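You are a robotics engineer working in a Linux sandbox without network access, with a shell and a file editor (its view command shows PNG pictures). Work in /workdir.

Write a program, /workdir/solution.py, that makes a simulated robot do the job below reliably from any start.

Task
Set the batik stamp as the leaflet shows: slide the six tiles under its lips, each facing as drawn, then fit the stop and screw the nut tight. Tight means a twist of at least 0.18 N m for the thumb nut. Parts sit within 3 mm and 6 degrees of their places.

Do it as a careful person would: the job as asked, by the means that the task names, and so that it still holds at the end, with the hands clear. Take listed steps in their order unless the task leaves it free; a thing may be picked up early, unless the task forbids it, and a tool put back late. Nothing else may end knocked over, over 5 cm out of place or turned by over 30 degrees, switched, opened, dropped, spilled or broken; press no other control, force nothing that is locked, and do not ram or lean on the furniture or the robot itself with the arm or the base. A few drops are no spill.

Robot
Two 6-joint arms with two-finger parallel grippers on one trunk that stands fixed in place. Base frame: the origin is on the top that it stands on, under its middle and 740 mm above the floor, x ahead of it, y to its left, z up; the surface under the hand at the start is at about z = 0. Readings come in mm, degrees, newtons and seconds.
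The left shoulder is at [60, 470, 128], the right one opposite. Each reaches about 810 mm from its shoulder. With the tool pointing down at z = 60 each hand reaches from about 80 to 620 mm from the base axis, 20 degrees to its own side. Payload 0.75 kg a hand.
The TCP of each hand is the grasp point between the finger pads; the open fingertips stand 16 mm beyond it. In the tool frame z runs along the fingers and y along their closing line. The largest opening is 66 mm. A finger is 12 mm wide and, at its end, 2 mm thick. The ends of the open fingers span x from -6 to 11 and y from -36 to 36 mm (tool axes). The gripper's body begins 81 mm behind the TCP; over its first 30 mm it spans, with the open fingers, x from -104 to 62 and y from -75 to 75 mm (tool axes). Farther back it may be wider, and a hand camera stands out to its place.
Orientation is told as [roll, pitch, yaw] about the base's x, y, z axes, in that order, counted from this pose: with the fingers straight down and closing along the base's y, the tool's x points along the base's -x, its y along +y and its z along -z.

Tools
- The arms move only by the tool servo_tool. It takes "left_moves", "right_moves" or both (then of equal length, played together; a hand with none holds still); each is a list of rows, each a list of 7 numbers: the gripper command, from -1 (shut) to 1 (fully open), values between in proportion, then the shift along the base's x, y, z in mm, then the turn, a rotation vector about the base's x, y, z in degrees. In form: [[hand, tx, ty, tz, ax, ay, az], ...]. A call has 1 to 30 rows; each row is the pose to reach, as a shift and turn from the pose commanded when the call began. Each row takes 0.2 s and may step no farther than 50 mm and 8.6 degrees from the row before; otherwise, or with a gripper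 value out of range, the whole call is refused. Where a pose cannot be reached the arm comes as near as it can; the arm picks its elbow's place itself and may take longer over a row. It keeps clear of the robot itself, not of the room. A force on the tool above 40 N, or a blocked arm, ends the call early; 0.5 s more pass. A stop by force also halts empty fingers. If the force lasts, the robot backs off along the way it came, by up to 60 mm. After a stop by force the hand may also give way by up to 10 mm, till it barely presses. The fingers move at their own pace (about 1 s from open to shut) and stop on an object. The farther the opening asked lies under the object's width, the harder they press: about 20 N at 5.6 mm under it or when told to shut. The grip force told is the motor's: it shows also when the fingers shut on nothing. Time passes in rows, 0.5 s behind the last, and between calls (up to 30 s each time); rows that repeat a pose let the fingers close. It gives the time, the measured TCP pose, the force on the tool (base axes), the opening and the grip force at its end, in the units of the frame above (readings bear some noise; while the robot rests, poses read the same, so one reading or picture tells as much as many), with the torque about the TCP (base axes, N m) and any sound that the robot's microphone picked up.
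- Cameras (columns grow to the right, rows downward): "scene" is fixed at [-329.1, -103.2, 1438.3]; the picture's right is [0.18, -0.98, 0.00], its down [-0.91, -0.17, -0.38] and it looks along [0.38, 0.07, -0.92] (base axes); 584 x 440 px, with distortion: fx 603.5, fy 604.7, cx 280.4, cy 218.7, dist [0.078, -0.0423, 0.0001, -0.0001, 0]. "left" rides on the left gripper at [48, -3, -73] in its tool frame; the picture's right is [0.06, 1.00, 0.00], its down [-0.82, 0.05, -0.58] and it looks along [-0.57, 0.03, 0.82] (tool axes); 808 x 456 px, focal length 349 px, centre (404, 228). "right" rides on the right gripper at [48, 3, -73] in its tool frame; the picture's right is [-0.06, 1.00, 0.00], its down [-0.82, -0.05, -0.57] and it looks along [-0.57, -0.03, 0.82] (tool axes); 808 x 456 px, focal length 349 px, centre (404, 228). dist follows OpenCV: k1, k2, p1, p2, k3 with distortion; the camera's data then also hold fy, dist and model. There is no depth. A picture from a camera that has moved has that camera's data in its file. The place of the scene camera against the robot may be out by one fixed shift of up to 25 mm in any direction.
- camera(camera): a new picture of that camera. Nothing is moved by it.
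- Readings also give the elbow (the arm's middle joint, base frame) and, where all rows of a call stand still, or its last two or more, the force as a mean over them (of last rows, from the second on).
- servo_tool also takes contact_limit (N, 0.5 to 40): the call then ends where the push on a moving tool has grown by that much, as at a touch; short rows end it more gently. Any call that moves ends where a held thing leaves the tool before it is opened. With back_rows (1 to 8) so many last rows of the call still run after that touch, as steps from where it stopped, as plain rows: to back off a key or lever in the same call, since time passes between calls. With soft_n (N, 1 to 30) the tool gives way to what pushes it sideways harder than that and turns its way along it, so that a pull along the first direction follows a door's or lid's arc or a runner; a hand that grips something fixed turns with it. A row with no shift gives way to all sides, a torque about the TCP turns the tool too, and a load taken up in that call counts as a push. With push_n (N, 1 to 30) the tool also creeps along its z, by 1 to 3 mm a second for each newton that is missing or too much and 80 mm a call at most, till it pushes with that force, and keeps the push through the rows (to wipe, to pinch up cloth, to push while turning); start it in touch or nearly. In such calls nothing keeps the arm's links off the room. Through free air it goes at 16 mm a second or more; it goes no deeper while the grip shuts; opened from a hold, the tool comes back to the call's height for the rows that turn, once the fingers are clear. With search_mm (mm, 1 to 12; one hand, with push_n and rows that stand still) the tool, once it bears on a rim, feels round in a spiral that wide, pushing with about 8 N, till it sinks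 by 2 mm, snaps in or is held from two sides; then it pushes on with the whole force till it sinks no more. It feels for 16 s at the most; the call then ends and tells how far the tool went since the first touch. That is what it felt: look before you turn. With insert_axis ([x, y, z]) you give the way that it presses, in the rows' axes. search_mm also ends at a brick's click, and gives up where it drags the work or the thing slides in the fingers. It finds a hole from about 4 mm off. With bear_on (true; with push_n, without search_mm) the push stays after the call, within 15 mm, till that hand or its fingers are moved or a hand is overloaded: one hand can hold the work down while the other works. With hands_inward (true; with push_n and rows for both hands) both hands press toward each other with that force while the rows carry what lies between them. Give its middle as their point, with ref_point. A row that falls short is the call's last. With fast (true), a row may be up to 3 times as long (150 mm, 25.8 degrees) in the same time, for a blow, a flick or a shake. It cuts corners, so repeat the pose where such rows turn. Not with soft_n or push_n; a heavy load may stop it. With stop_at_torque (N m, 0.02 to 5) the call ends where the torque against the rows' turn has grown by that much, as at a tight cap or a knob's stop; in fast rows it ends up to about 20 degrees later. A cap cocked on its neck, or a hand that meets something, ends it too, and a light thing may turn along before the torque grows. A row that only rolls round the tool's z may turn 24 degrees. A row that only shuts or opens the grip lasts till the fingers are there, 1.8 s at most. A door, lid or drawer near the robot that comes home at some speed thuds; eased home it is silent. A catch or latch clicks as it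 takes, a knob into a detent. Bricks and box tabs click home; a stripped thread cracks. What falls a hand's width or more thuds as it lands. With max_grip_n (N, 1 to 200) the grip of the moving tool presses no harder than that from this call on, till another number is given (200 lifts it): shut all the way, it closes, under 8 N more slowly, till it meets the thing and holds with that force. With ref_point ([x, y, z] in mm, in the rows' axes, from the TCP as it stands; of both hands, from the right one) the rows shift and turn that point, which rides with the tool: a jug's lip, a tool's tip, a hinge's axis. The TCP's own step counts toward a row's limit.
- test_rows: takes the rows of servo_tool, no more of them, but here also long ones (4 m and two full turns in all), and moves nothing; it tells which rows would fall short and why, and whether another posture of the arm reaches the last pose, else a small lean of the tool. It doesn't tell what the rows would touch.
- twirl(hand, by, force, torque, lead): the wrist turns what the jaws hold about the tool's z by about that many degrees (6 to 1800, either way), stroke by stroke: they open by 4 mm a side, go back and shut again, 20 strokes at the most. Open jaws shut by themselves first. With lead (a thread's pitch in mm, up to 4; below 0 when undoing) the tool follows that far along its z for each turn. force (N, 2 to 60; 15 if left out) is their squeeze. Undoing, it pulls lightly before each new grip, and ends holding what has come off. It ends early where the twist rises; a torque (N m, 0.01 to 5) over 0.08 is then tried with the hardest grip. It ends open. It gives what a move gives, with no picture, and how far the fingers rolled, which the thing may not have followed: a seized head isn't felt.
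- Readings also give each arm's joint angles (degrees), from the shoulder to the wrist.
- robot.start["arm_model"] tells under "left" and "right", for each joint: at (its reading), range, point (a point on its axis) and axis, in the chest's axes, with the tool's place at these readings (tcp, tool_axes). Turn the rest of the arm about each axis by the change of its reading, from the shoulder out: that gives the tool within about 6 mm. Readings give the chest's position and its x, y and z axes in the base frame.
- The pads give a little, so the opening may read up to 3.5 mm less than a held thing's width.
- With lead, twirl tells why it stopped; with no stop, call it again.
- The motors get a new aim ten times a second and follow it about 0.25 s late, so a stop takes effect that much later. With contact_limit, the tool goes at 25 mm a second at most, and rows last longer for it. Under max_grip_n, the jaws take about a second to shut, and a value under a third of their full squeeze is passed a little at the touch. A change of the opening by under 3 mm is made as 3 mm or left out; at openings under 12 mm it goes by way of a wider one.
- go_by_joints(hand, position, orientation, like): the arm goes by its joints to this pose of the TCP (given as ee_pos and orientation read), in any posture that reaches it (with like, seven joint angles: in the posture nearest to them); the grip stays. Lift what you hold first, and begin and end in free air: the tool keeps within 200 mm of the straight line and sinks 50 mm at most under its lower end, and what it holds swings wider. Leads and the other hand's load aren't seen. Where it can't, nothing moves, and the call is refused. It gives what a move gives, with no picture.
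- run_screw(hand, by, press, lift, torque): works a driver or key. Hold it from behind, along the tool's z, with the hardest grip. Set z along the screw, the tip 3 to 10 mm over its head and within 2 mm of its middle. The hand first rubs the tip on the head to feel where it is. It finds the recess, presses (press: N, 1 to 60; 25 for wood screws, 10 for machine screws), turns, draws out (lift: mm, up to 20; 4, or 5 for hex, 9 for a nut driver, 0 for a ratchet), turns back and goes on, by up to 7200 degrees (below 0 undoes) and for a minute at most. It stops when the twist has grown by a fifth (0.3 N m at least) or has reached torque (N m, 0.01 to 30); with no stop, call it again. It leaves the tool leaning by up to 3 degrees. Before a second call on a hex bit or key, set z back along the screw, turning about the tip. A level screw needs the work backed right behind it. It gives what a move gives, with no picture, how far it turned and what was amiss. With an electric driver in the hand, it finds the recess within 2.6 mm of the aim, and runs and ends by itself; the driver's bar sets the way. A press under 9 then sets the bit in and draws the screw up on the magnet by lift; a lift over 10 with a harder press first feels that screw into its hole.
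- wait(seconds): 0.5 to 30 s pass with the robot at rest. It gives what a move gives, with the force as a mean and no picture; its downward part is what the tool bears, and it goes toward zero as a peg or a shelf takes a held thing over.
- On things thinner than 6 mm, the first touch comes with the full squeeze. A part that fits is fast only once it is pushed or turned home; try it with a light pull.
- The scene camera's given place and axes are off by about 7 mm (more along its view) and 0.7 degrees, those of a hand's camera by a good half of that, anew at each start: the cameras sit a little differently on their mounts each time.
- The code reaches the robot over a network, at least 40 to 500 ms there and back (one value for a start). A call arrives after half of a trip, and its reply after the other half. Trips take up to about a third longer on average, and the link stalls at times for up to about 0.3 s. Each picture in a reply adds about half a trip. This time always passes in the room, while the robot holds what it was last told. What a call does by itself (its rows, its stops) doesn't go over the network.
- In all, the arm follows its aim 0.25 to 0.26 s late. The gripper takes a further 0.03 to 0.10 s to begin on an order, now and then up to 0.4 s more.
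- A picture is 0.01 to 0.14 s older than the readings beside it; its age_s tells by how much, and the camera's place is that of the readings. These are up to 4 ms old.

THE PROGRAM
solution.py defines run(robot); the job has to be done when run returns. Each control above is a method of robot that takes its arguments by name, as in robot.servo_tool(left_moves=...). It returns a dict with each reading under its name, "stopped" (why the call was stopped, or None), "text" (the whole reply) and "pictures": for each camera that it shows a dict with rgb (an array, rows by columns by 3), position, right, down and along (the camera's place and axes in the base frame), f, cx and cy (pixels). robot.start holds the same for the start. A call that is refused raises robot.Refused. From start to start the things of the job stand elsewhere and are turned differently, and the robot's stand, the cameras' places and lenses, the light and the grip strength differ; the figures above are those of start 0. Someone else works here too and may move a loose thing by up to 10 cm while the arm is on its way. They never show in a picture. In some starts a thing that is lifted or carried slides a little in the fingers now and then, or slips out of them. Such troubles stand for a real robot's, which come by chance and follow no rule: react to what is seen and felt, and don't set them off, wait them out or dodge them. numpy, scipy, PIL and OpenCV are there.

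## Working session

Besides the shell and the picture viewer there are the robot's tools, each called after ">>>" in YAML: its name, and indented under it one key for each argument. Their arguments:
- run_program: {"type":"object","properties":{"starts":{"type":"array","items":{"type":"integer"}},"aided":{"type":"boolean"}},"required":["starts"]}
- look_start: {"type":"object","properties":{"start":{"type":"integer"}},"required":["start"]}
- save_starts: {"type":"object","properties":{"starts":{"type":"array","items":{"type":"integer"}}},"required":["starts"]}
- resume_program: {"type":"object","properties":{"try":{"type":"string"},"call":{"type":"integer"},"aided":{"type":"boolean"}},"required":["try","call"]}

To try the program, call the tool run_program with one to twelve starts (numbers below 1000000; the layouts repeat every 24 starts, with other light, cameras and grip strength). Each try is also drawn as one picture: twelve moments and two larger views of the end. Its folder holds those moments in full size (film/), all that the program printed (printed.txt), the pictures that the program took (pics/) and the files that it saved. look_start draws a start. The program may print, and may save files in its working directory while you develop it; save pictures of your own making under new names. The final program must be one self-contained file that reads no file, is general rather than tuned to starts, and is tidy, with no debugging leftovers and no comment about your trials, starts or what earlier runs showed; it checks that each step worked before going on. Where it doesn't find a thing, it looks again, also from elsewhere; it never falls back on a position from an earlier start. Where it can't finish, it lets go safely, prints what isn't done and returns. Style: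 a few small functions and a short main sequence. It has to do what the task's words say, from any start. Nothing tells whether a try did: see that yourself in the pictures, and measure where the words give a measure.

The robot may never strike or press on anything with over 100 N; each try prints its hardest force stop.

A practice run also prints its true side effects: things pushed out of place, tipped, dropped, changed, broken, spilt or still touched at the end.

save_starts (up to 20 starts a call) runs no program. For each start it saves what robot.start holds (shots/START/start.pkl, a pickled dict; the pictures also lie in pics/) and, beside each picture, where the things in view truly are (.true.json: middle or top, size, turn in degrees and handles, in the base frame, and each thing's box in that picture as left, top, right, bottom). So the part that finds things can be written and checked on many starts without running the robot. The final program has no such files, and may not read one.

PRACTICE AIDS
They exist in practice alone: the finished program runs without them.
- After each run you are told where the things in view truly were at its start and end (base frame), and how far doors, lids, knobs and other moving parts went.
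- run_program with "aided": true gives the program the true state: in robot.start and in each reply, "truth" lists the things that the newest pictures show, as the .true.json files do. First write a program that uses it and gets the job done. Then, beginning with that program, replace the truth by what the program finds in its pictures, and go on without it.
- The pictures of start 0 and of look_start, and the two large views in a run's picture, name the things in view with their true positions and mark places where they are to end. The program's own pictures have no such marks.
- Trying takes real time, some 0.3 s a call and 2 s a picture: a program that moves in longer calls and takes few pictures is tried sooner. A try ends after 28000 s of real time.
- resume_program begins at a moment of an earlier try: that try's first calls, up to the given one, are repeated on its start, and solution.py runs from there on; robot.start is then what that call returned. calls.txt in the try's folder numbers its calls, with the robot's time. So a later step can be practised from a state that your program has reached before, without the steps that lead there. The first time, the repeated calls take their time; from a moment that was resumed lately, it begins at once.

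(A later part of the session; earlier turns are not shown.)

```bash
cd /workdir && cat src/d_arm.py src/e_bench.py src/f_plan.py
```

```text
# ---------------------------------------------------------------- the arms

# By friction a joint moves only once its aim leads it by about this many degrees.
PLAY = np.array([0.2, 0.8, 0.4, 0.2, 0.35, 0.25])
STRIDE = 32    # mm in a row
# The sets of joints for a small correction, those that move most finely first.
JOINT_SETS = sorted((list(joints) for count in range(1, 7) for joints in itertools.combinations(range(6), count)),
                    key=lambda joints: np.array([4, 9, 6, 1.5, 2, 1])[joints].sum())


def between(side, a, b, mm):
    """Joint postures from a to b, close enough to be rows."""
    poses = [forward(side, q) for q in np.linspace(a, b, 7)]
    steps = np.array([as_step(inv(one) @ two) for one, two in zip(poses, poses[1:])])
    count = 6 * max(norm(steps[:, :3], axis=1).max() / mm, norm(steps[:, 3:], axis=1).max() / 7.8)
    return list(np.linspace(a, b, int(count) + 2)[1:])


class Arm:
    """One arm with its calibration. It learns the lead that each joint's aim needs as it moves."""

    def __init__(self, robot, side, offsets):
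        self.robot, self.side, self.offsets = robot, side, offsets
        self.take(robot.start)
        self.aim, self.sag, self.play = self.read, np.zeros(6), PLAY
        self.mount = self.told_mount = inv(self.pose) @ View(robot.start["pictures"][side]).pose
        self.jaw, self.kind, self.held, self.tried = 1.0, None, None, []

    @property
    def q(self):
        return self.read + self.offsets

    @property
    def pose(self):
        return forward(self.side, self.q)

    @property
    def holding(self):
        return bool(self.kind) and abs(self.gap - self.kind.span(inv(self.held)) + 1) < 4

    @property
    def bearing_down(self):
        return self.reply[self.side + "_force"][2] > 6

    @property
    def twist(self):
        """The torque with which the hand turns about its z."""
        return -self.pose[:3, 2] @ self.reply[self.side + "_moment"]

    def take(self, reply):
        pose = shift(*reply[self.side + "_ee_pos"])
        pose[:3, :3] = Rotation.from_euler("xyz", reply[self.side + "_orientation"], degrees=True).as_matrix()
        self.read, self.reply = inverse(self.side, pose @ DOWN), reply
        self.gap = reply[self.side + "_finger_gap"]

    def picture(self):
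        view = View(self.robot.camera(camera=self.side)["pictures"][self.side])
        self.read = inverse(self.side, view.pose @ inv(self.told_mount))
        view.pose = self.pose @ self.mount
        return view

    def send(self, aims, mm=STRIDE, **watch):
        """Moves the commanded pose through these joint aims. Tells whether a watched torque stopped it."""
        rows = [row for a, b in zip([self.aim, *aims], aims) for row in between(self.side, a, b, mm)]
        for first in range(0, len(rows), 22):
            start, moves = forward(self.side, self.aim), []
            for aim in rows[first:first + 22]:
                pose = forward(self.side, aim)
                moves.append([self.jaw, *(pose - start)[:3, 3].tolist(), *as_step(pose @ inv(start))[3:].tolist()])
            self.take(self.robot.servo_tool(**{self.side + "_moves": moves}, **watch))
            self.aim, stopped = aim, self.reply["stopped"]
            short = as_step(inv(forward(self.side, aim - self.sag)) @ forward(self.side, self.read))
            if stopped or norm(short[:3]) > 35 or norm(short[3:]) > 10:
                self.aim = self.read + self.sag * (not stopped)
                if watch and "torque" in str(stopped):
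                    return True
                raise Failed(f"the {self.side} arm did not get there ({stopped or 'it fell short'})")
        return False

    def drive(self, stops, mm=STRIDE, relax=True):
        """Goes through joint postures, leading each joint the way it is to move. Gives the last ways."""
        stops, aims = [self.read] + [q - self.offsets for q in stops], []
        for a, b in zip(stops, stops[1:]):
            way = np.sign(b - a) * (abs(b - a) > 0.02)
            aims += [q + self.sag + way * self.play for q in (a, b)]
        self.send(aims + [aims[-1]] * 2 + [stops[-1] + self.sag] * relax, mm)
        return way

    def move(self, *stops, mm=STRIDE):
        """Drives through free air and learns from how far each joint fell short."""
        small = abs(stops[-1] - [self.q, *stops][-2]) < 2
        way = self.drive(stops, mm)
        short = (stops[-1] - self.q) * np.where(small, 0.8, 1)
        lead = self.sag + way * self.play + short
        self.play = np.clip(self.play + small * way * short / 2, 0.3 * PLAY, 2 * PLAY)
        self.sag = np.clip(lead - way * self.play, -2, 2)
        self.aim = self.aim + self.sag - (lead - way * self.play)

    def relax(self):
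        """Stops pressing on whatever the hand touches."""
        self.send([self.read + self.sag])

    def settle(self, goal, tolerance, tries=8):
        """Brings the tool or what it holds to a pose, within a tolerance in that pose's axes."""
        held = np.eye(4) if self.held is None else self.held

        def miss(q):
            return as_step(inv(goal) @ forward(self.side, q) @ held) / tolerance

        for _ in range(tries):
            now, slope = miss(self.q), slopes(miss, self.q)
            if abs(now).max() < 1:
                break
            for joints in JOINT_SETS:
                step = np.zeros(6)
                step[joints] = np.linalg.lstsq(slope[:, joints], -now, rcond=None)[0]
                if abs(now + slope @ step).max() < 0.65 and abs(step).max() < 3:
                    break
            self.move(self.q + step)
        return abs(miss(self.q)).max() < 1

    def nodded(self, q, rise):
        """The posture in which the shoulder alone has raised the tool from q."""
        out = norm(forward(self.side, q)[:2, 3] - SHOULDER[self.side][:2])
        return q - np.eye(6)[1] * np.degrees(rise / out)

    def roll(self, angle, **watch):
        """Turns the last joint alone to an angle."""
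        return self.send([np.r_[self.aim[:5], angle - self.offsets[5]]] * 3, **watch)

    def set_gap(self, gap):
        self.jaw = float(np.clip(gap / 33 - 1, -1, 1))
        self.send([self.aim])

    def posture(self, pose):
        q = inverse(self.side, pose)
        if not within_limits(q):
            raise Failed(f"the {self.side} arm can't reach a pose")
        return q

    def aloft(self, waist, out=150):
        """A posture high over everything, with the camera looking outward."""
        return inverse(self.side, flat(*SHOULDER[self.side][:2], waist) @ shift(out, 0, 335) @ DOWN)

    def find_fingers(self, views):
        """Corrects the camera's mount by where it sees the open fingers."""
        offsets = itertools.product((0, -5, 5), (0, -5, 5), (0, -7, 7, -14, 14))
        guesses, fits = [shift(*offset) @ inv(self.told_mount) for offset in offsets], []
        for view in views:
            fits.append(view.best_fit(FINGERS, guesses, (8, 8, 8, 0.3, 0.3, 0.3), anchored=True))
            if fits[-1].share > 0.88:
                break
        fit = max(fits, key=lambda fit: fit.share)
        if fit.share < 0.7:
            raise Failed(f"the {self.side} camera does not show its fingers")
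        self.mount = inv(fit.pose)

# ---------------------------------------------------------------- what stands on the table

@dataclass(eq=False)
class Part:
    kind: Kind
    pose: np.ndarray
    vague: float = 300          # about the distance from which it was seen
    fallen: np.ndarray = None   # how it lies within that pose, if it has fallen over

    def apart(self, point):
        return norm(self.pose[:2, 3] - point[:2])


class Bench:
    """The arms, the stamp, the leaflet and the loose parts, as far as they are known."""

    def __init__(self, robot):
        self.robot = robot
        # A Kalman filter's state: each arm's joint offsets, then the stamp's x, y and yaw.
        self.state = np.zeros(15)
        self.doubt = np.diag(np.square([1.2, 1.2, 1.5, 2.5, 2.5, 3] * 2 + [20, 20, 3]))
        self.arms = [Arm(robot, "left", self.state[:6]), Arm(robot, "right", self.state[6:12])]
        self.leaflet, self.parts, self.tiles_set = None, [], 0

    @property
    def stamp(self):
        return flat(*self.state[12:])

    def calibrate(self, arm, fit, stamp=True):
        """Learns from a sighting of the stamp, or of a part that stands somewhere on the table."""
        own = slice(0, 6) if arm.side == "left" else slice(6, 12)

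        def miss(state):
            seen = forward(arm.side, arm.read + state[own]) @ arm.mount @ fit.pose
            return as_step(inv(seen) @ (flat(*state[12:]) if stamp else flat(*seen[:2, 3], yaw_of(seen))))

        floor = (0.4, 0.4, 0.5, 0.3, 0.15, 0.1) if stamp else (99, 99, 1.5, 1, 1, 99)
        state = self.state.copy()
        for _ in range(3):
            slope = slopes(miss, state)
            noise = inv(fit.info + 1e-4 * np.eye(6)) + np.diag(np.square(floor)) + 0.01 * slope[:, own] @ slope[:, own].T
            gain = self.doubt @ slope.T @ inv(slope @ self.doubt @ slope.T + noise)
            state = self.state - gain @ (miss(state) + slope @ (self.state - state))
        self.state[:] = state
        self.doubt = self.doubt - gain @ slope @ self.doubt

    def fixtures(self):
        """The things that stand still, as boxes: pose, half sizes, radius of the upright edges."""
        stamp, row = self.stamp, TILE * self.tiles_set / 2
        boxes = [(stamp @ shift(z=10), (139, 47, 10), 0), (stamp @ shift(z=37), (126, 28, 37), 0),
                 (stamp @ shift(STUD, 0, 77), (3, 3, 10), 3),
                 *((stamp @ shift(x, 0, 33), (27, 39, 33), 0) for x in (-110, 110)),
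                 (shift(z=65), (48, 48, 65), 48), (shift(z=90) @ turn("y", -16) @ shift(z=240), (38, 38, 270), 38),
                 (self.leaflet @ LEAFLET_FACE @ shift(y=148), (220, 156, 7), 0),
                 (self.leaflet @ LEAFLET_BACK @ shift(y=135), (220, 142, 10), 0)]
        boxes += [(shift(*shoulder[:2], 85), (100, 100, 85), 100) for shoulder in SHOULDER.values()]
        return boxes + [(stamp @ shift(SEAT + TILE / 2 - row, 0, 82), (row, 15, 14), 0)] * (row > 0)

    def obstacles(self, but=()):
        """A function that tells how far points are from all that is on the table but some parts."""
        boxes = self.fixtures()
        for part in self.parts:
            radius, height = 0.92 * norm(part.kind.half[:2]), part.kind.half[2]
            middle = apply(part.pose, (0, 0, height))
            boxes += [(shift(*middle), (radius, radius, height), radius)] * (part not in but)
        poses, half, radius = (np.array(column, float) for column in zip(*boxes))
        into = inv(poses)

        def distance(points):
            over = abs(points @ into[:, :3, :3].swapaxes(1, 2) + into[:, None, :3, 3]) - half[:, None]
            side = np.hypot(*np.maximum(over[..., :2] + radius[:, None, None], 0).T).T - radius[:, None]
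            return np.hypot(np.maximum(side, 0), np.maximum(over[..., 2], 0)).min(0)

        return distance

    def in_the_clear(self, eye, points):
        """Which points no fixture hides from an eye."""
        return ~hidden(eye, np.array(points), [(pose, np.subtract(half, (r / 2, r / 2, 0))) for pose, half, r in self.fixtures()])

    def blockers(self, view):
        """Where the row of tiles in the stamp may be, as a box in a camera's frame."""
        half = (SEAT + TILE / 2 - END_WALL) / 2
        return [(inv(view.pose) @ self.stamp @ shift(END_WALL + half, 0, 82), (half + 1, 16, 15))] * (self.tiles_set > 0)

    def notice(self, view):
        """Brings the list of loose parts up to date with a picture."""
        eye = view.pose[:3, 3]
        bare = cv2.erode(((view.value > 110) & (view.sat < 0.2)).astype(np.uint8), np.ones((5, 5), np.uint8))
        for part in list(self.parts):
            middle = apply(part.pose, (0, 0, part.kind.half[2]))
            if view.lookup(bare, view.where(middle)) and self.in_the_clear(eye, [middle])[0]:
                self.parts.remove(part)
        for kind in KINDS:
            for spot, vague in view.blobs(kind):
                if -120 < spot[0] < 620 and abs(spot[1]) < 590 and self.in_the_clear(eye, [spot])[0]:
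                    self.add(Part(kind, shift(*spot[:2]), vague))

    def add(self, part):
        """Lists a part, unless one at the same place was seen better."""
        same = [old for old in self.parts if old.apart(part.pose[:, 3]) < 29]
        if all(part.vague <= old.vague for old in same):
            self.parts = [old for old in self.parts if old not in same] + [part]

    def forget(self, part, radius, kinds=()):
        """Strikes from the list all of a part's kind, and of other kinds, that is so near to it."""
        kinds = (part.kind, *kinds)
        self.parts = [old for old in self.parts if old.kind not in kinds or old.apart(part.pose[:, 3]) > radius]

# ---------------------------------------------------------------- planning

HOVER, SPARE, RELAY = 42, 15, 35    # height before a grasp, spare opening, effort of a regrasp
TILTS = (0, 10, -10, 20, -20, 32, -32)


@dataclass
class Plan:
    """An arm takes a part by a grasp to a goal: into the stamp, or to a spot for a regrasp."""
    arm: Arm
    grasp: np.ndarray
    goal: np.ndarray
    final: bool
    effort: float


NO_PLAN = Plan(None, None, None, False, np.inf)


def easiest(plans):
    return min([NO_PLAN, *plans], key=lambda plan: plan.effort)


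def grasps(kind, yaws, tilts, places=(0,)):
    """Tool poses in a part's frame: at places along its x, turned by yaws, leaning by tilts."""
    pads = shift(0 if kind is NUT else -3, 0, -12)
    return [flat(x * (yaw % 180 == 0), 0, yaw, kind.grip_at + 4 + abs(tilt) / 12)
            @ turn("y", -tilt if yaw >= 180 else tilt) @ DOWN @ pads
            for x in places for yaw in yaws for tilt in tilts]


def opening(kind, grasp):
    return min(66, kind.span(grasp) + SPARE)


def room(arm, q, gap, distance, load=()):
    """How far the arm and points that it carries stay from the obstacles in posture q."""
    elbow, wrist, tool = links(arm.side, q)
    hand = apply(tool, np.vstack([hand_points(round(gap)), *load]))
    clear = distance(np.vstack([np.linspace(elbow[:3, 3], wrist[:3, 3], 8), hand]))
    return min(clear[:8].min() - 45, clear[8:].min(), hand[:, 2].min() + 10)


def effort(arm, kind, pose, grasp, distance):
    """How awkward it is to come down to a part's pose with a grasp; infinite where that can't be done."""
    low = inverse(arm.side, pose @ grasp)
    if not within_limits(low, 6):
        return np.inf
    high = inverse(arm.side, shift(z=HOVER) @ pose @ grasp)
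    if not within_limits(high, 4):
        return np.inf
    in_stamp = abs(pose[2, 3] - FLOOR) < 12    # there the fingers come close to the rails by design
    way = (low + (high - low) * in_stamp / 3, (low + high) / 2, high)
    clear = min(room(arm, q, opening(kind, grasp), distance) for q in way)
    tilt = np.degrees(np.arccos(np.clip(-(pose @ grasp)[2, 2], -1, 1)))
    awkward = max(0, 12 - clear) ** 2 / 2 + max(0, 55 - low[2]) + abs(low[5]) / 40 + tilt / 3
    awkward += sum(40 * (abs(q - low).max() < 6) for q in arm.tried)
    return awkward if clear > 2 else np.inf


def ways_to_set(bench, kind, place):
    """The arms and grasps with which a part can be brought to its place in the stamp.

    The fingers close across the channel. The camera sees most from the side of the stud, and
    from the last tile on it has to be there.
    """
    distance, plans = bench.obstacles(but=bench.parts), []
    across = grasps(kind, (0, 180), TILTS[:5], (HOLE, HOLE / 2) if kind is STOP else (0,))
    across = grasps(kind, range(0, 360, 30), (0,)) if kind is NUT else across
    for arm, grasp, yaw in itertools.product(bench.arms, across, range(0, 360, kind.alike)):
        goal = place @ turn("z", yaw)
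        poor_view = (goal @ grasp)[0, 0] < 0.9
        if not poor_view or bench.tiles_set < len(DESIGN) - 1:
            path = [goal] + [shift(SEAT - ENTRY + 6) @ goal] * (kind in TILES)
            cost = max(effort(arm, kind, bench.stamp @ at, grasp, distance) for at in path)
            plans.append(Plan(arm, grasp, goal, True, 2 * cost + 15 * poor_view))
    return plans


def ways_to_put(bench, part, arm, grasp, lean):
    """The plans by which an arm with this grasp can put a part on the table, leaning so."""
    distance = bench.obstacles(but=[part])
    goals = [flat(*spot, yaw) @ lean for spot in free_spots(part, [arm], distance)[:24:2] for yaw in range(0, 360, 30)]
    return [Plan(arm, grasp, goal, False, effort(arm, part.kind, goal, grasp, distance) + count / 30)
            for count, goal in enumerate(goals)]


def ways_to_right(bench, part):
    """The arms and grasps with which a fallen part can be tipped most of the way back."""
    tipped = shift(-part.kind.half[2]) @ turn("y", -70) @ shift(part.kind.half[2])
    return [easiest(ways_to_put(bench, part, arm, grasp, tipped))
            for arm in bench.arms for grasp in grasps(part.kind, (0, 180), (25, 35, 45))]


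def free_spots(part, arms, distance):
    """Spots on the table for a regrasp, the roomiest and easiest to reach first."""
    spots = np.mgrid[-40:540:30, -420:421:30, 9:10].reshape(3, -1).T.astype(float)
    clear = np.minimum(distance(spots), distance(spots + (0, 0, 18)))
    reach = np.array([norm(spots[:, :2] - SHOULDER[arm.side][:2], axis=1) for arm in arms]).max(0)
    merit = np.minimum(clear, 85) - 0.5 * np.maximum(reach - 530, 0) - 0.04 * norm(spots - part.pose[:3, 3], axis=1)
    usable = (clear > 34) & (reach < 690)
    return spots[usable][np.argsort(-merit[usable]), :2]


def plan_for(bench, part, settings):
    """The easiest next move that brings a part toward its place."""
    distance = bench.obstacles(but=[part])
    settings = [plan for plan in settings if plan.effort < np.inf]

    def taking(plans, pose):
        return [replace(plan, effort=plan.effort + effort(plan.arm, part.kind, pose, plan.grasp, distance))
                for plan in plans]

    best = easiest(taking(settings, part.pose))
    if best.effort < easiest(settings).effort + RELAY:
        return best
    apart = 180 if part.fallen is not None else 30 if part.kind is NUT else 90
    loose = grasps(part.kind, range(0, 360, apart), TILTS, (0, HOLE, -HOLE) if part.kind is STOP else (0,))
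    any_way = [Plan(arm, grasp, None, False, RELAY) for arm in bench.arms for grasp in loose]
    picks = sorted((plan for plan in taking(any_way, part.pose) if plan.effort < np.inf), key=lambda plan: plan.effort)
    setter = easiest(settings).arm
    if not picks or not setter:
        return best
    onward = [sorted(settings, key=lambda plan: plan.effort)[:10]]
    if all(pick.arm is not setter for pick in picks):
        onward.append([replace(plan, effort=4 * RELAY) for plan in any_way if plan.arm is setter])
    for seconds in onward:
        for count, spot in enumerate(free_spots(part, (picks[0].arm, setter), distance)[:40]):
            for pose in (flat(*spot, yaw) for yaw in range(0, 360 if apart > 30 else 30, 15)):
                second = easiest(taking(seconds, pose)).effort
                if second + picks[0].effort < best.effort:
                    first = easiest(taking(picks[:16], pose))
                    best = easiest([best, replace(first, goal=pose, effort=first.effort + second)])
            if best.effort < picks[0].effort + seconds[0].effort + 10 + 3 * count:
                return best
    return best


def raised(arm, q, height, out):
    """The posture with the tool at least so high and at most so far out from the shoulder."""
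    pose = forward(arm.side, q)
    away = pose[:2, 3] - SHOULDER[arm.side][:2]
    return inverse(arm.side, shift(*away * min(0, out / norm(away) - 1), max(0, height - pose[2, 3])) @ pose)


def route(bench, arm, goal):
    """Postures that lead to a goal posture by a short way with room to spare."""
    distance, gap = bench.obstacles(), max(arm.gap, 33 * (arm.jaw + 1))
    load = [apply(arm.held @ shift(z=arm.kind.half[2]), np.multiply(corner, arm.kind.half))
            for corner in itertools.product((-1, 1), repeat=3) if arm.kind]

    def clearance(q):
        return room(arm, q, gap, distance, load)

    def upward(q):
        vias = [raised(arm, q, *how) for how in ((0, 999), (105, 999), (150, 540), (230, 470), (335, 300))]
        return [via for via in vias if within_limits(via)] + [np.r_[arm.aloft(q[0], 250)[:5], q[5]]]

    def ways_out(q):
        """Ways up from a posture; from a tight spot also such that begin with a step aside."""
        steps = [flat(0, 0, yaw) @ flat(45, 0, -yaw, 20) for yaw in range(0, 360, 45) if clearance(q) < 15]
        asides = filter(within_limits, (inverse(arm.side, step @ forward(arm.side, q)) for step in steps))
        asides = sorted(asides, key=lambda aside: -clearance(aside) - 2 * clearance((aside + q) / 2))[:1]
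        return [[via] for via in upward(q)] + [[aside, via] for aside in asides for via in upward(aside)]

    def legs(stops):
        return [q for a, b in zip([arm.q, *stops], stops) for q in between(arm.side, a, b, 22)]

    best, least = None, np.inf
    options = [[*up, *down[::-1], goal] for up, down in itertools.product(ways_out(arm.q), ways_out(goal))]
    for stops, path in sorted(((stops, legs(stops)) for stops in options), key=lambda pair: len(pair[1])):
        cost = len(path)
        for count, q in enumerate(path):
            if cost < least:
                clear = clearance(q)
                cost += max(0, 24 - clear) ** 2 / 40 if clear > 1 else 100 if count < 2 else np.inf
        if cost < least:
            best, least = stops, cost
    if not best:
        raise Failed(f"no free way for the {arm.side} arm")
    return [b for a, b in zip([arm.q, *best], best) if abs(b - a).max() > 0.01] or [goal]
```

```bash
cd /workdir && cat src/g_look.py
```

```text
# ---------------------------------------------------------------- looking

def park(bench, arm):
    home = arm.aloft(-25 if arm.side == "left" else 25)
    if abs(arm.q - home).max() > 8:
        arm.move(*route(bench, arm, home))


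def go(bench, arm, q):
    """Takes an arm to a posture, with the other one out of the way."""
    park(bench, bench.arms[arm is bench.arms[0]])
    arm.move(*route(bench, arm, q))


def bearing(arm, point):
    x, y = point[:2] - SHOULDER[arm.side][:2]
    return np.degrees(np.arctan2(y, x))


def swing(arm, out=150, first=-5):
    """Swings an arm over its side of the table and yields a picture at each stop."""
    for waist in range(first, 135, 33):
        arm.move(arm.aloft(waist if arm.side == "right" else -waist, out))
        yield arm.picture()
    arm.move(arm.aloft(-25 if arm.side == "left" else 25))


def sweep(bench, out=150, first=-5):
    """Looks for loose parts all over the table."""
    for arm in bench.arms:
        park(bench, arm)
    for arm in bench.arms:
        for view in swing(arm, out, first):
            bench.notice(view)


def find_roughly(bench):
    """The stamp's and the leaflet's rough poses, from the scene camera or else from the hands."""
    stamp = leaflet = (None, 0.3)
    scene = [View(bench.robot.camera(camera="scene")["pictures"]["scene"])]
    for views in (scene, *map(swing, bench.arms)):
        for view in views:
            stamp = max(stamp, view.locate(stamp_probes(), view.orange()), key=lambda pair: pair[1])
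            leaflet = max(leaflet, view.locate(leaflet_probes(), view.printed()), key=lambda pair: pair[1])
        if stamp[1] > 0.55 and leaflet[1] > 0.5:
            break
    if stamp[0] is None or leaflet[0] is None:
        raise Failed("the stamp or the leaflet was not found")
    return stamp[0], leaflet[0]


def sight_stamp(bench, arm, rough):
    """Looks at the whole stamp from above, from several places if need be, and gives the best fit."""
    far = norm(rough[:2, 3] - SHOULDER[arm.side][:2])
    for aside, short in ((0, 200), (-10, 300), (10, 130), (20, 250), (-20, 180)):
        arm.move(arm.aloft(bearing(arm, rough[:, 3]) + aside, np.clip(far - short, 150, 310)))
        view = arm.picture()
        seen, _ = view.locate(stamp_probes(), view.orange())
        guesses = [inv(view.pose) @ seen @ flat(x, 0, yaw) for x in (-12, 0, 12) for yaw in (0, 180)]
        fit = view.best_fit(STAMP, guesses, (20, 20, 20, 3, 3, 3), (10, 6, 4, 3, 2, 2))
        if fit.share > 0.76 and fit.matched > 290 and norm((seen - rough)[:2, 3]) < 130:
            return fit
    return None


def survey(bench):
    """Finds the stamp, the leaflet and the parts, and calibrates both arms on the stamp."""
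    for arm in bench.arms:
        lifted = raised(arm, arm.q, 335, 400)
        arm.move(*[lifted] * int(within_limits(lifted)), arm.aloft(0))
        arm.find_fingers(swing(arm))
    rough, leaflet = find_roughly(bench)
    known = False
    for arm in sorted(bench.arms, key=lambda arm: norm(rough[:2, 3] - SHOULDER[arm.side][:2])):
        fit = sight_stamp(bench, arm, rough)
        if fit and not known:
            flipped = (inv(rough) @ arm.pose @ arm.mount @ fit.pose)[0, 0] < 0
            bench.state[12:], known = (*rough[:2, 3], yaw_of(rough) + 180 * flipped), True
        if fit:
            bench.calibrate(arm, fit)
        arm.move(arm.aloft(-25 if arm.side == "left" else 25))
    if not known:
        raise Failed("the stamp was not seen clearly")
    bench.leaflet = shift(*(bench.stamp - rough)[:2, 3]) @ leaflet
    sweep(bench)


def fit_part(view, part, places, any_way, blockers):
    """The best fit of a part at one of these poses, and how it has fallen over, if it has."""
    def fitted(fallen, spread):
        guesses = [inv(view.pose) @ place @ (np.eye(4) if fallen is None else fallen) for place in places]
        return view.best_fit(part.kind.shape, guesses, spread, blockers=blockers), fallen

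    best = fitted(part.fallen, (10, 10, 6, 0.5, 0.5, 20) if part.fallen is None else (10, 10, 10, 5, 5, 5))
    if best[0].share > 0.68:
        return best
    others = [None, *part.kind.fallen()] if any_way else [part.fallen]
    other = max((fitted(fallen, [15] * 6) for fallen in others), key=lambda pair: pair[0].score)
    return other if other[0].score > 1.3 * best[0].score else best


def measure(bench, arm, part, any_way):
    """Looks at a loose part and gives it as it lies now, or None if it isn't there."""
    view, kind, level = arm.picture(), part.kind, part.pose[2, 3]
    spot = min((spot for spot, _ in view.blobs(kind, level) if part.apart(spot) < (70 if any_way else 30)),
               key=part.apart, default=part.pose[:, 3])
    if any_way:
        places = [flat(*spot[:2], yaw, level) for yaw in range(0, 360, 30 if kind is not NUT else 40)]
    else:
        offsets = [(0, 0), (4, 4), (4, -4), (-4, 4), (-4, -4), spot[:2] - part.pose[:2, 3]]
        places = [shift(x, y) @ part.pose for x, y in offsets]
    fit, fallen = fit_part(view, part, places, any_way, bench.blockers(view))
    found = fit.share > 0.5 and fit.matched > 25
    pose = fit.pose if fallen is None else fit.pose @ inv(fallen)
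    if found and fallen is None and abs((view.pose @ pose)[2, 3]) < 12 and (view.pose @ pose)[2, 2] > 0.998:
        bench.calibrate(arm, fit, stamp=False)
        view.pose = arm.pose @ arm.mount
    bench.forget(part, 1)
    bench.notice(view)
    if not found:
        bench.forget(part, 25)
        return None
    pose = view.pose @ pose
    if pose[2, 2] > 0.998:
        pose = flat(*pose[:2, 3], yaw_of(pose), pose[2, 3])
    part = Part(kind, pose, fallen=fallen)
    bench.forget(part, 42)
    bench.add(part)
    return part


def viewpoints(bench, point):
    """Arms and postures from which a hand camera sees a point well, the easiest first."""
    distance, options = bench.obstacles(), []
    for arm, height, yaw, tilt in itertools.product(bench.arms, (115, 170, 240), (0, 45, -45, 90, -90), (0, 18, 36)):
        pose = flat(*point[:2], bearing(arm, point), point[2]) @ turn("y", -tilt) @ flat(0, 0, yaw, height) @ DOWN
        q = inverse(arm.side, pose)
        if within_limits(q, 6) and bench.in_the_clear((pose @ arm.mount)[:3, 3], [point + (0, 0, 8)])[0]:
            cost = height / 10 + abs(yaw) / 10 + tilt / 2 + abs(q - arm.q).max() / 12
            options.append((cost + 3 * max(0, 25 - room(arm, q, 66, distance)), arm, q))
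    return [option[1:] for option in sorted(options, key=lambda option: option[0]) if option[0] < 110]


def look_at(bench, part):
    """Takes a close look where a part is thought to be. Gives it as it lies, or None."""
    for arm, q in viewpoints(bench, part.pose[:3, 3])[:1]:
        arm.jaw = 1.0
        go(bench, arm, q)
        return measure(bench, arm, part, any_way=True)
    bench.forget(part, 1)
    return None


def find(bench, kind, near):
    """A loose part of this kind, first one on the stamp. Searches the table again if there is none."""
    for search in (None, (150, -5), (320, 10), (240, -20)):
        if search:
            sweep(bench, *search)
        for _ in range(4):
            parts = [part for part in bench.parts if part.kind is kind]
            seen = parts and look_at(bench, min(parts, key=lambda p: p.apart(near) + p.vague / 2 - 20 * p.pose[2, 3]))
            if seen:
                return seen
    raise Failed(f"no {kind.name} was found")


def look_at_held(arm):
    """A picture, from which the pose of the part in the fingers is measured again."""
    view, pads = arm.picture(), shift(3, 0, 10)
    slides = [shift(x, 0, z) for x, z in ((0, 0), (4, 0), (-4, 0), (0, 5))]
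    slides += [pads @ turn("y", pivot) @ inv(pads) for pivot in (-24, -12, 12, 24) if arm.kind is not NUT]
    guesses = [inv(arm.mount) @ slide @ arm.held for slide in slides]
    fit = view.best_fit(arm.kind.shape, guesses, (4, 3, 3, 2, 8, 3), anchored=True)
    if fit.share < 0.3 or not arm.holding:
        raise Failed(f"the {arm.kind.name} is not in the fingers as it was")
    arm.held = arm.mount @ fit.pose
    return view


def faces_right(arm):
    """Whether the held tile's design looks more as it should than turned round."""
    view = arm.picture()
    right, wrong = (view.best_fit(arm.kind.shape, [inv(arm.mount) @ arm.held @ turn("z", yaw)], [2] * 6) for yaw in (0, 180))
    return arm.kind.alike == 180 or right.score > wrong.score


def stamp_in(bench, arm, view):
    """The stamp's pose as this arm sees it from close by, past the part that it may hold."""
    blockers = bench.blockers(view)
    if arm.kind:
        x, y, z = arm.kind.half
        blockers += [(inv(arm.mount) @ arm.held @ shift(z=half[2]), np.add(half, 1))
                     for half in ((x, arm.kind.width / 2, z), (x, y, 1.5))]
    for along, across in (((0, 6, -6), (0, 5, -5)), ((0, 6, -6, 12, -12), (0, 2.5, -2.5, 5, -5, 8, -8))):
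        guesses = [inv(view.pose) @ bench.stamp @ shift(x, y) for x in along for y in across]
        fit = view.best_fit(MOUTH, guesses, (4, 4, 2, 0.4, 0.4, 1), blockers=blockers, anchored=True)
        if fit.share > 0.75:
            break
    if fit.share < 0.5 or fit.score < 14:
        raise Failed("the stamp was not seen from close by")
    bench.calibrate(arm, fit)
    view.pose = arm.pose @ arm.mount
    return view.pose @ fit.pose


def on_stud(view, kind, place):
    """The pose of the stop or the nut, if a picture shows it squarely at this place or lower."""
    guesses = [inv(view.pose) @ place @ flat(0, 0, yaw, z) for z in (0, -5) for yaw in (0, 15)]
    fit = view.best_fit(kind.shape, guesses, (3, 3, 5, 2, 2, 20), anchored=True)
    off = as_step(inv(place) @ view.pose @ fit.pose)
    square = norm(off[3:5]) < 5 and (kind is NUT or abs(off[5]) < 4)
    return view.pose @ fit.pose if fit.share > 0.5 and square and norm(off[:2]) < 3.5 and off[2] < 2.3 else None


def look_at_stud(bench, kind, place):
    """Looks with the arm that sets the stop or the nut. Gives the arm, and the part's pose if it is on the stud."""
    plan = easiest(ways_to_set(bench, kind, place))
    if plan is NO_PLAN:
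        raise Failed("no arm reaches the stud")
    arm = plan.arm
    arm.jaw = opening(kind, plan.grasp) / 33 - 1
    go(bench, arm, arm.posture(bench.stamp @ shift(z=HOVER - 10) @ plan.goal @ plan.grasp))
    view = arm.picture()
    return arm, on_stud(view, kind, stamp_in(bench, arm, view) @ place)
```

```bash
cd /workdir && cat src/h_job.py; cat dev/mishap.py dev/trace.py
```

```text
# ---------------------------------------------------------------- the job

ROUGH, FINE = np.array([2.5, 2.5, 2.5, 2, 2, 2.5]), np.array([1.5, 1.5, 1, 2, 2, 2.5])
AROUND = [(0, 0), (1, 0), (-1, 0), (0, 0.8), (0, -0.8), (2, 0), (-2, 0), (0, 0)]
NUT_GAP = 38
TIGHT = 0.32    # N m as read: the 0.18 asked for, the joint's friction and a margin


def lift(arm, height=HOVER):
    arm.move(arm.posture(shift(z=height) @ arm.pose), mm=20)


def lift_part(bench, arm):
    """Lifts the held part. A tile that is under the lips is drawn out first."""
    for extra in (0, 3, 6, 10):
        x, y, z = held_in(bench.stamp, arm)[:3]
        if arm.kind not in TILES or x > ENTRY - 2 or abs(y) > 5 or abs(z - FLOOR) > 2.5:
            return lift(arm)
        push(arm, bench.stamp, ENTRY + extra)
    raise Failed(f"the {arm.kind.name} is stuck under the lips")


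def let_go(arm):
    """Opens the fingers without dragging the part, and rises."""
    arm.relax()
    arm.set_gap(opening(arm.kind, inv(arm.held)))
    arm.kind = arm.held = None
    lift(arm)


def pick_up(bench, part, plan):
    """Takes a loose part. Tells whether it is in the hand."""
    arm, kind = plan.arm, part.kind
    arm.jaw = opening(kind, plan.grasp) / 33 - 1
    for _ in range(3):
        go(bench, arm, arm.posture(shift(z=HOVER) @ part.pose @ plan.grasp))
        seen = measure(bench, arm, part, any_way=False)
        if not seen:
            return False
        if part.apart(seen.pose[:, 3]) < 8:
            break
        part = seen
    target = seen.pose @ plan.grasp
    possible = effort(arm, kind, seen.pose, plan.grasp, bench.obstacles(but=[seen])) < np.inf
    arm.tried.append(inverse(arm.side, target))
    if not possible or not arm.settle(shift(z=2 * kind.half[2] - kind.grip_at + 8) @ target, ROUGH):
        return False
    arm.move(arm.posture(target), mm=12)
    arm.settle(target, FINE, tries=3)
    arm.set_gap(0)
    arm.kind, arm.held = kind, inv(arm.pose) @ seen.pose
    if not arm.holding:
        let_go(arm)
        return False
    bench.parts.remove(seen)
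    arm.tried.pop()
    lift_part(bench, arm)
    return True


def put_down(bench, arm, pose):
    """Puts the held part on the table."""
    go(bench, arm, arm.posture(shift(z=HOVER) @ pose @ inv(arm.held)))
    arm.settle(shift(z=10) @ pose, ROUGH)
    arm.drive([arm.posture(shift(z=-4) @ pose @ inv(arm.held))], mm=6, relax=False)
    bench.add(Part(arm.kind, shift(*pose[:2, 3])))
    let_go(arm)


def fetch(bench, kind, place):
    """Brings a part of this kind into a hand that can set it, by way of regrasps if need be."""
    settings = ways_to_set(bench, kind, place)
    if easiest(settings) is NO_PLAN:
        raise Failed(f"no arm can bring the {kind.name} to its place")
    near = SHOULDER[easiest(settings).arm.side]
    for _ in range(10):
        part = find(bench, kind, near)
        plan = plan_for(bench, part, settings if part.fallen is None else ways_to_right(bench, part))
        if plan is NO_PLAN:
            bench.forget(part, 90, KINDS)
            raise Failed(f"the {kind.name} can't be grasped")
        if pick_up(bench, part, plan):
            if plan.final:
                return plan
            put_down(bench, plan.arm, plan.goal)
            near = plan.goal[:, 3]
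    raise Failed(f"the {kind.name} could not be picked up")


def hover_over(bench, arm, goal, rise, tolerance):
    """Holds the part where a nod of the shoulder brings it to a goal in the stamp. Gives the stamp's pose."""
    for _ in range(5):
        stamp = stamp_in(bench, arm, look_at_held(arm))
        above = forward(arm.side, arm.nodded(arm.posture(stamp @ goal @ inv(arm.held)), rise)) @ arm.held
        if (abs(as_step(inv(above) @ arm.pose @ arm.held)) < 1.3 * np.array(tolerance)).all():
            break
        arm.settle(above, tolerance)
    return stamp


def held_in(stamp, arm):
    return as_step(inv(stamp) @ arm.pose @ arm.held)


def press_down(arm, depth):
    """Nods the shoulder until the tool has sunk so far or bears on something."""
    start, level = arm.q, arm.pose[2, 3] - depth
    for extra in (3, 6, 9, 12):
        arm.drive([arm.nodded(start, -depth - extra)], mm=5, relax=False)
        if arm.pose[2, 3] < level + 0.5 or arm.bearing_down:
            break


def lower_into(bench, arm, goal, rise, tolerance, shifts):
    """Lowers the held part to a snug place in the stamp, lifting and aiming again where it catches."""
    for x, y in shifts:
        aim = shift(x, y) @ goal
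        arm.move(arm.nodded(arm.posture(bench.stamp @ aim @ inv(arm.held)), rise), mm=10)
        stamp = hover_over(bench, arm, aim, rise, tolerance)
        press_down(arm, held_in(stamp, arm)[2] - goal[2, 3])
        stamp = stamp_in(bench, arm, look_at_held(arm))
        if held_in(stamp, arm)[2] < goal[2, 3] + 1.2:
            return stamp
    raise Failed(f"the {arm.kind.name} does not go in")


def bring(bench, kind, place, above):
    """Fetches a part and holds it so far above its place. Gives the arm and the part's goal."""
    plan = fetch(bench, kind, place)
    arm = plan.arm
    go(bench, arm, arm.posture(bench.stamp @ shift(z=12) @ above @ plan.goal @ inv(arm.held)))
    stamp = stamp_in(bench, arm, look_at_held(arm))
    arm.settle(stamp @ above @ plan.goal, (2, 2, 3, 2, 2, 2))
    return arm, plan.goal


def slide_in(bench, arm, stamp):
    """Slides the seated tile under the lips. The last one pushes the whole row against the end wall."""
    for extra in (0, 4, 10, 18):
        push(arm, stamp, SEAT - extra - 6 * (bench.tiles_set == len(DESIGN) - 1))
        stamp = stamp_in(bench, arm, look_at_held(arm))
        if held_in(stamp, arm)[0] < SEAT + 1.3:
            return
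    raise Failed(f"the {arm.kind.name} does not slide in")


def push(arm, stamp, x):
    """Moves the held tile along the channel to x, bearing lightly on the floor."""
    ways = (0, x - held_in(stamp, arm)[0])
    arm.drive([arm.posture(stamp @ shift(way, 0, -4) @ inv(stamp) @ arm.pose) for way in ways], mm=6, relax=False)


def set_tile(bench, kind, yaw):
    arm, goal = bring(bench, kind, flat(ENTRY, 0, yaw, FLOOR), shift(z=31))
    if not faces_right(arm):
        raise Failed(f"the {kind.name} faces the wrong way")
    stamp = lower_into(bench, arm, goal, 9, (1.2, 0.3, 2, 1.2, 2, 0.8), AROUND[:5])
    slide_in(bench, arm, stamp)
    bench.tiles_set += 1
    let_go(arm)


def fit_stop(bench):
    place = flat(STUD - HOLE, 0, 0, FLOOR)
    if look_at_stud(bench, STOP, place)[1] is not None:
        return
    arm, goal = bring(bench, STOP, place, shift(-22, 0, 38))
    stamp = stamp_in(bench, arm, look_at_held(arm))
    for height in (35, 25):
        arm.settle(stamp @ shift(3, 0, height) @ goal, (1.5, 1.5, 2, 2, 2, 2))
    stamp = lower_into(bench, arm, shift(z=15) @ goal, 9, (0.5, 0.4, 1.5, 1.2, 1.5, 0.8), AROUND)
    arm.drive([arm.posture(stamp @ shift(z=-4) @ goal @ inv(arm.held))], mm=6, relax=False)
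    let_go(arm)
    if look_at_stud(bench, STOP, place)[1] is None:
        bench.add(Part(STOP, bench.stamp @ place))
        raise Failed("the stop does not sit between the rails")


def free_roll(bench, arm, way):
    """How far the last joint can turn one way before the hand comes near something."""
    distance, q = bench.obstacles(), arm.posture(shift(z=20) @ arm.pose)
    angle = arm.q[5]
    while abs(angle + 5 * way) < 163 and room(arm, np.r_[q[:5], angle + 5 * way], NUT_GAP, distance) > 15:
        angle += 5 * way
    return angle


def stroke(bench, arm):
    """Turns the gripped nut as far as the hand can and opens the fingers. Tells whether the nut is tight."""
    last, tight = free_roll(bench, arm, 1), False
    if arm.roll(max(last - 20, arm.q[5]), stop_at_torque=0.12):
        for angle in np.arange(arm.q[5] + 3, min(last, arm.q[5] + 45), 2.5):
            arm.roll(angle)
            tight = arm.twist > TIGHT
            if tight:
                break
    arm.relax()
    arm.set_gap(NUT_GAP)
    return tight


def regrip(bench, arm, place):
    """Turns the open hand back, looks where the nut is now and grips it there."""
    arm.roll(free_roll(bench, arm, -1))
    nut = on_stud(arm.picture(), NUT, bench.stamp @ place)
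    if nut is None:
        raise Failed("the nut is not on the stud")
    arm.settle(round_nut(arm, nut), (1.2, 1.2, 1.2, 2, 2, 30))
    arm.set_gap(0)


def round_nut(arm, nut):
    """The tool's pose for turning the nut, at the hand's present yaw."""
    return flat(*nut[:2, 3], yaw_of(arm.pose @ DOWN), nut[2, 3] + 1) @ grasps(NUT, (0,), (0,))[0]


def screw_nut(bench):
    place = flat(STUD, 0, 0, THREAD_TOP)
    arm, nut = look_at_stud(bench, NUT, place)
    if nut is None:
        arm, goal = bring(bench, NUT, place, shift(-16, 0, 24))
        lower_into(bench, arm, shift(z=1) @ goal, 9, (0.5, 0.4, 1.5, 1.2, 1.5, 5), AROUND)
        arm.kind = arm.held = None
        stroke(bench, arm)
    else:
        arm.move(arm.posture(round_nut(arm, nut)), mm=12)
    for _ in range(40):
        regrip(bench, arm, place)
        if stroke(bench, arm):
            lift(arm)
            if look_at_stud(bench, NUT, flat(STUD, 0, 0, STOP_TOP))[1] is None:
                raise Failed("the nut is tight, but not down on the stop")
            return
    raise Failed("the nut does not get tight")


def recover(bench):
    """Frees the hands after a mishap, and looks where the part has got to."""
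    for arm in bench.arms:
        arm.relax()
        kind = arm.kind
        last = arm.pose @ arm.held if kind else None
        if arm.holding and (kind in TILES or not FLOOR - 3 < last[2, 3] < STUD_TOP - 2):
            lift_part(bench, arm)
            plan = easiest(ways_to_put(bench, Part(kind, last), arm, inv(arm.held), np.eye(4)))
            if plan is NO_PLAN:
                raise Failed(f"there is no spot for the {kind.name}")
            put_down(bench, arm, plan.goal)
        else:
            arm.kind = arm.held = None
            if arm.pose[2, 3] < 125:
                arm.set_gap(arm.gap + 12)
                lift(arm)
            if kind:
                look_for_dropped(bench, kind, last[:3, 3])


def look_for_dropped(bench, kind, point):
    """Looks under the point where a part left the hand: on and beside the stamp, if that is near."""
    x, y, _ = apply(inv(bench.stamp), point)
    places = [shift(*point[:2])]
    if abs(x) < 190 and abs(y) < 90:
        x = np.clip(x, -110, 110)
        places = [bench.stamp @ shift(x, *yz) for yz in ((0, FLOOR), (65, 0), (-65, 0))] + places
    for place in places:
        seen = look_at(bench, Part(kind, place))
        if seen:
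            return
    sweep(bench)


def withdraw(bench):
    for arm in bench.arms:
        park(bench, arm)


def attempt(bench, step, *details):
    """Does a step of the job, trying again after a mishap. Tells whether it worked."""
    for count in range(8):
        try:
            if count:
                recover(bench)
            step(bench, *details)
            return True
        except (Failed, bench.robot.Refused) as why:
            print(f"Trouble in {step.__name__}: {why}")
    return False


def run(robot):
    bench = Bench(robot)
    steps = [("finding the things", survey),
             *((f"tile {n} ({kind.name})", set_tile, kind, yaw) for n, (kind, yaw) in enumerate(DESIGN, 1)),
             ("the stop", fit_stop), ("the nut", screw_nut)]
    while steps and attempt(bench, *steps[0][1:]):
        del steps[0]
    if steps:
        attempt(bench, recover)
        print("Not done:", ", ".join(step[0] for step in steps))
    attempt(bench, withdraw)

# provoked mishaps (development only)
_MODES=['side','flange','high','stamp','hover','side','flange','high']
_m={'done':False}
def _drop(arm):
    arm.jaw=.45; arm.send([arm.aim]); arm.jaw=-1.; 
    arm.move(arm.posture(shift(z=35)@arm.pose)); arm.kind; print('DROPPED',_m['mode'])
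    raise Failed('provoked drop')
_pick=pick_up
def pick_up(bench,part,plan):
    mode=_m.setdefault('mode',_MODES[int(abs(bench.robot.start['left_ee_pos'][0]*10))%len(_MODES)])
    if _m['done'] or bench.tiles_set<1 or mode not in('side','flange','high'): return _pick(bench,part,plan)
    if mode!='high':
        dist=bench.obstacles(but=[part])
        gs=grasps(part.kind,(0,180) if mode=='side' else (90,270),(32,-32,20,-20))
        p=easiest([Plan(a,g,None,False,effort(a,part.kind,part.pose,g,dist)-abs(g[:2,2]).sum()*60) for a in bench.arms for g in gs])
        if p is NO_PLAN: return _pick(bench,part,plan)
        plan=p
    if not _pick(bench,part,plan): return False
    arm=plan.arm; _m['done']=True
    if mode=='high':
        arm.move(arm.posture(shift(z=90)@arm.pose@turn('y',10)))
    else:
        ax='y' if mode=='side' else 'x'; best=None
        for s in (1,-1):
            lean=shift(z=26)@turn(ax,s*66)@shift(z=-14.5)
            p=easiest(ways_to_put(bench,Part(part.kind,part.pose),arm,inv(arm.held),lean))
            best=easiest([p]+([best] if best else []))
        go(bench,arm,arm.posture(shift(z=30)@best.goal@inv(arm.held))); arm.settle(best.goal,ROUGH)
    _drop(arm)
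_bring=bring
def bring(bench,*a):
    r=_bring(bench,*a)
    if not _m['done'] and bench.tiles_set==1 and _m['mode']=='stamp': _m['done']=True; _drop(r[0])
    return r
_pd=press_down
def press_down(arm,d):
    if not _m['done'] and _m.get('n') and _m['mode']=='hover': _m['done']=True; _drop(arm)
    _pd(arm,d)
_st=set_tile
def set_tile(bench,*a):
    if bench.tiles_set<2: _st(bench,*a); _m['n']=1
def fit_stop(b): pass
def screw_nut(b): pass

# ---- development hooks
import pickle as _pk, base64 as _b64
np.set_printoptions(precision=1,suppress=True,linewidth=200,floatmode='fixed')
_log=open('trace.txt','w'); _depth=[0]; _clock=[0.0]; _pics=[0]; _calls=[0]; _G=globals()
_RESUME=_G.get('_RESUME')
def _p(*a): print(f'{_calls[0]:3d} {_clock[0]:5.0f}',' '*_depth[0],*a,file=_log,flush=True)
def _f(x):
    if isinstance(x,np.ndarray): return str(as_step(x)) if x.shape==(4,4) else str(x)
    if isinstance(x,Arm): return x.side
    if isinstance(x,Kind): return x.name
    if isinstance(x,Part): return f'<{x.kind.name} {x.pose[:3,3]} {yaw_of(x.pose):.0f}'+(f' lean{np.degrees(np.arccos(x.pose[2,2])):.0f}' if x.pose[2,2]<.999 else '')+('>' if x.fallen is None else f' FALLEN{np.degrees(np.arccos(x.fallen[2,2])):.0f}>')
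    if isinstance(x,Plan): return f'<{x.arm and x.arm.side} g{_f(x.grasp)} to {_f(x.goal)} {x.final} {x.effort:.0f}>'
    if isinstance(x,Fit): return f'<fit {x.matched} {x.share:.2f}>'
    if isinstance(x,(Bench,View)) or callable(x): return ''
    if isinstance(x,float): return f'{x:.1f}'
    return str(x)[:60]
def _wrap(owner,name,before=True,after=None):
    get=owner.get if isinstance(owner,dict) else lambda n: getattr(owner,n,None)
    fn=get(name)
    if fn is None: return
    @functools.wraps(fn)
    def w(*a,**k):
        if before: _p(name,*map(_f,a))
        _depth[0]+=1
        try: r=fn(*a,**k)
        except Exception as e:
            _depth[0]-=1
            if not getattr(e,'_told',0): _p(name,'RAISED',repr(e)); e._told=1
            raise
        _depth[0]-=1
        if after: _p('=',name,after(r,*a))
        return r
    if isinstance(owner,dict): owner[name]=w
    else: setattr(owner,name,w)
class _Proxy:
    def __init__(s,r): s.r=r; s.Refused=r.Refused; s.start=dict(r.start); _RESUME and s.start.update(pictures={h:r.camera(camera=h)['pictures'][h] for h in SHOULDER})
    def __getattr__(s,n):
        def call(**k):
            _calls[0]+=1
            try: out=getattr(s.r,n)(**k)
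            except Exception as e: _p('REFUSED',n,e); raise
            _clock[0]=out.get('clock',_clock[0])
            if n=='camera':
                _pics[0]+=1; pic=out['pictures'][k['camera']]
                cv2.imwrite(f'c{_calls[0]:03d}.png',pic['rgb'][...,::-1]); _shots[_calls[0]]={a:b for a,b in pic.items() if a!='rgb'}
                if 'truth' in out: _shots[_calls[0]]['truth']=out['truth']
                _pk.dump(_shots,open('shots.pkl','wb'))
            else:
                t=[l for l in out['text'].split('\n') if not l.split(':')[0].startswith(('left_','right_','chest','clock'))]
                if n!='servo_tool' or out['stopped'] or any('sound' in l or 'hear' in l for l in t): _p('TEXT',n,{a:b for a,b in k.items() if 'moves' not in a},' | '.join(t)[:700])
            return out
        return call
_shots={}
_best=View.best_fit; _fits=[]
def best_fit(self,shape,guesses,spread,*a,**k):
    f=_best(self,shape,guesses,spread,*a,**k); name=[n for n,s in [('stamp',STAMP),('mouth',MOUTH),('fingers',FINGERS)]+[(x.name,x.shape) for x in KINDS] if s is shape]
    _p('fit',*name,_f(f),as_step(inv(guesses[0])@f.pose)); _fits.append((_calls[0],name[0] if name else '',f.pose,k.get('blockers',()),self.pose))
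    _pk.dump(_fits,open('fits.pkl','wb')); return f
View.best_fit=best_fit
_move=Arm.move
def move(self,*stops,**k):
    d=stops[-1]-[self.q,*stops][-2]; _move(self,*stops,**k)
    with np.printoptions(precision=2): _p('move',len(stops),d,'short',stops[-1]-self.q,'play',self.play)
Arm.move=move
_F=lambda arm: f"F{np.array(arm.reply[arm.side+'_force'])} gap {arm.gap}"
_wrap(Arm,'settle',False,lambda r,s,g,*a:f'{r} {as_step(inv(g)@s.pose@(np.eye(4) if s.held is None else s.held))}')
_wrap(Arm,'set_gap',False,lambda r,s,*a:_F(s))
for _n in 'set_tile fit_stop screw_nut regrip put_down let_go sweep hover_over lower_into recover slide_in tighten look_for_dropped'.split(): _wrap(_G,_n)
_wrap(_G,'survey',True,lambda r,b:f'{b.state} '+' '.join(map(_f,b.parts)))
for _n in 'find plan_for pick_up measure'.split(): _wrap(_G,_n,False,lambda r,*a:_f(r))
_wrap(_G,'press_down',False,lambda r,arm,d:f'{d:.1f} {_F(arm)}')
_wrap(_G,'held_in',False,lambda r,s,arm:f'{r} {_F(arm)}')
_wrap(_G,'look_at_held',False,lambda r,arm:_f(turn("y",180)@arm.held))
_wrap(_G,'stamp_in',False,lambda r,b,arm,v:f'held at {as_step(inv(r)@arm.pose@arm.held)}' if arm.kind else '')
_wrap(_G,'stroke',False,lambda r,b,arm:f'{r} q5 {arm.q[5]:.0f}')
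_wrap(Arm,'roll',False,lambda r,arm,a:f'{r} to {a:.0f} at {arm.q[5]:.1f} twist {arm.twist:.2f} {_F(arm)} grip {arm.reply[arm.side+"_finger_force"]}')
_wrap(_G,'on_stud',False,lambda r,v,k,p:'None' if r is None else str(as_step(inv(p)@r)))
# checkpoints: the bench is saved before each step; a resumed run restores it and skips the steps before
_ki=lambda k: KINDS.index(k) if k else None
def _save(b,index):
    d={k:v for k,v in vars(b).items() if k not in('robot','arms','parts')}
    d['parts']=[(_ki(p.kind),p.pose,p.vague) for p in b.parts]
    arms=[{k:(_ki(v) if k=='kind' else v) for k,v in vars(a).items() if k not in('robot','offsets','reply')} for a in b.arms]
    _pk.dump((index,_calls[0],d,arms),open(f'ckpt{index}.pkl','wb'))
def _restore(b,r):
    index,calls,d,arms=r; b.state[:]=d.pop('state'); b.parts=[Part(KINDS[k],p,v) for k,p,v in d.pop('parts')]; vars(b).update(d); _calls[0]+=calls
    for a,s in zip(b.arms,arms): vars(a).update(s); a.kind=None if a.kind is None else KINDS[a.kind]
_stepno=[0]
def _step(name):
    fn=_G[name]
    @functools.wraps(fn)
    def w(b,*a):
        index={'survey':0,'set_tile':1+(b.tiles_set if not _RESUME or _stepno[0]>=_RESUME[0] else _stepno[0]-1),'fit_stop':7,'screw_nut':8}[name]
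        if _RESUME and _stepno[0]<_RESUME[0]:
            _stepno[0]+=1
            if _stepno[0]==_RESUME[0] and _RESUME[2]: _restore(b,_RESUME)
            elif index==0 and not _RESUME[2]: b.tiles_set=6; fn(b,*a)
            return
        if index not in _saved: _saved.add(index); _save(b,index); _p('CKPT',index)
        return fn(b,*a)
    _G[name]=w
_saved=set()
for _n in 'survey set_tile fit_stop screw_nut'.split(): _step(_n)
_run=run
def run(robot): _run(_Proxy(robot))
```

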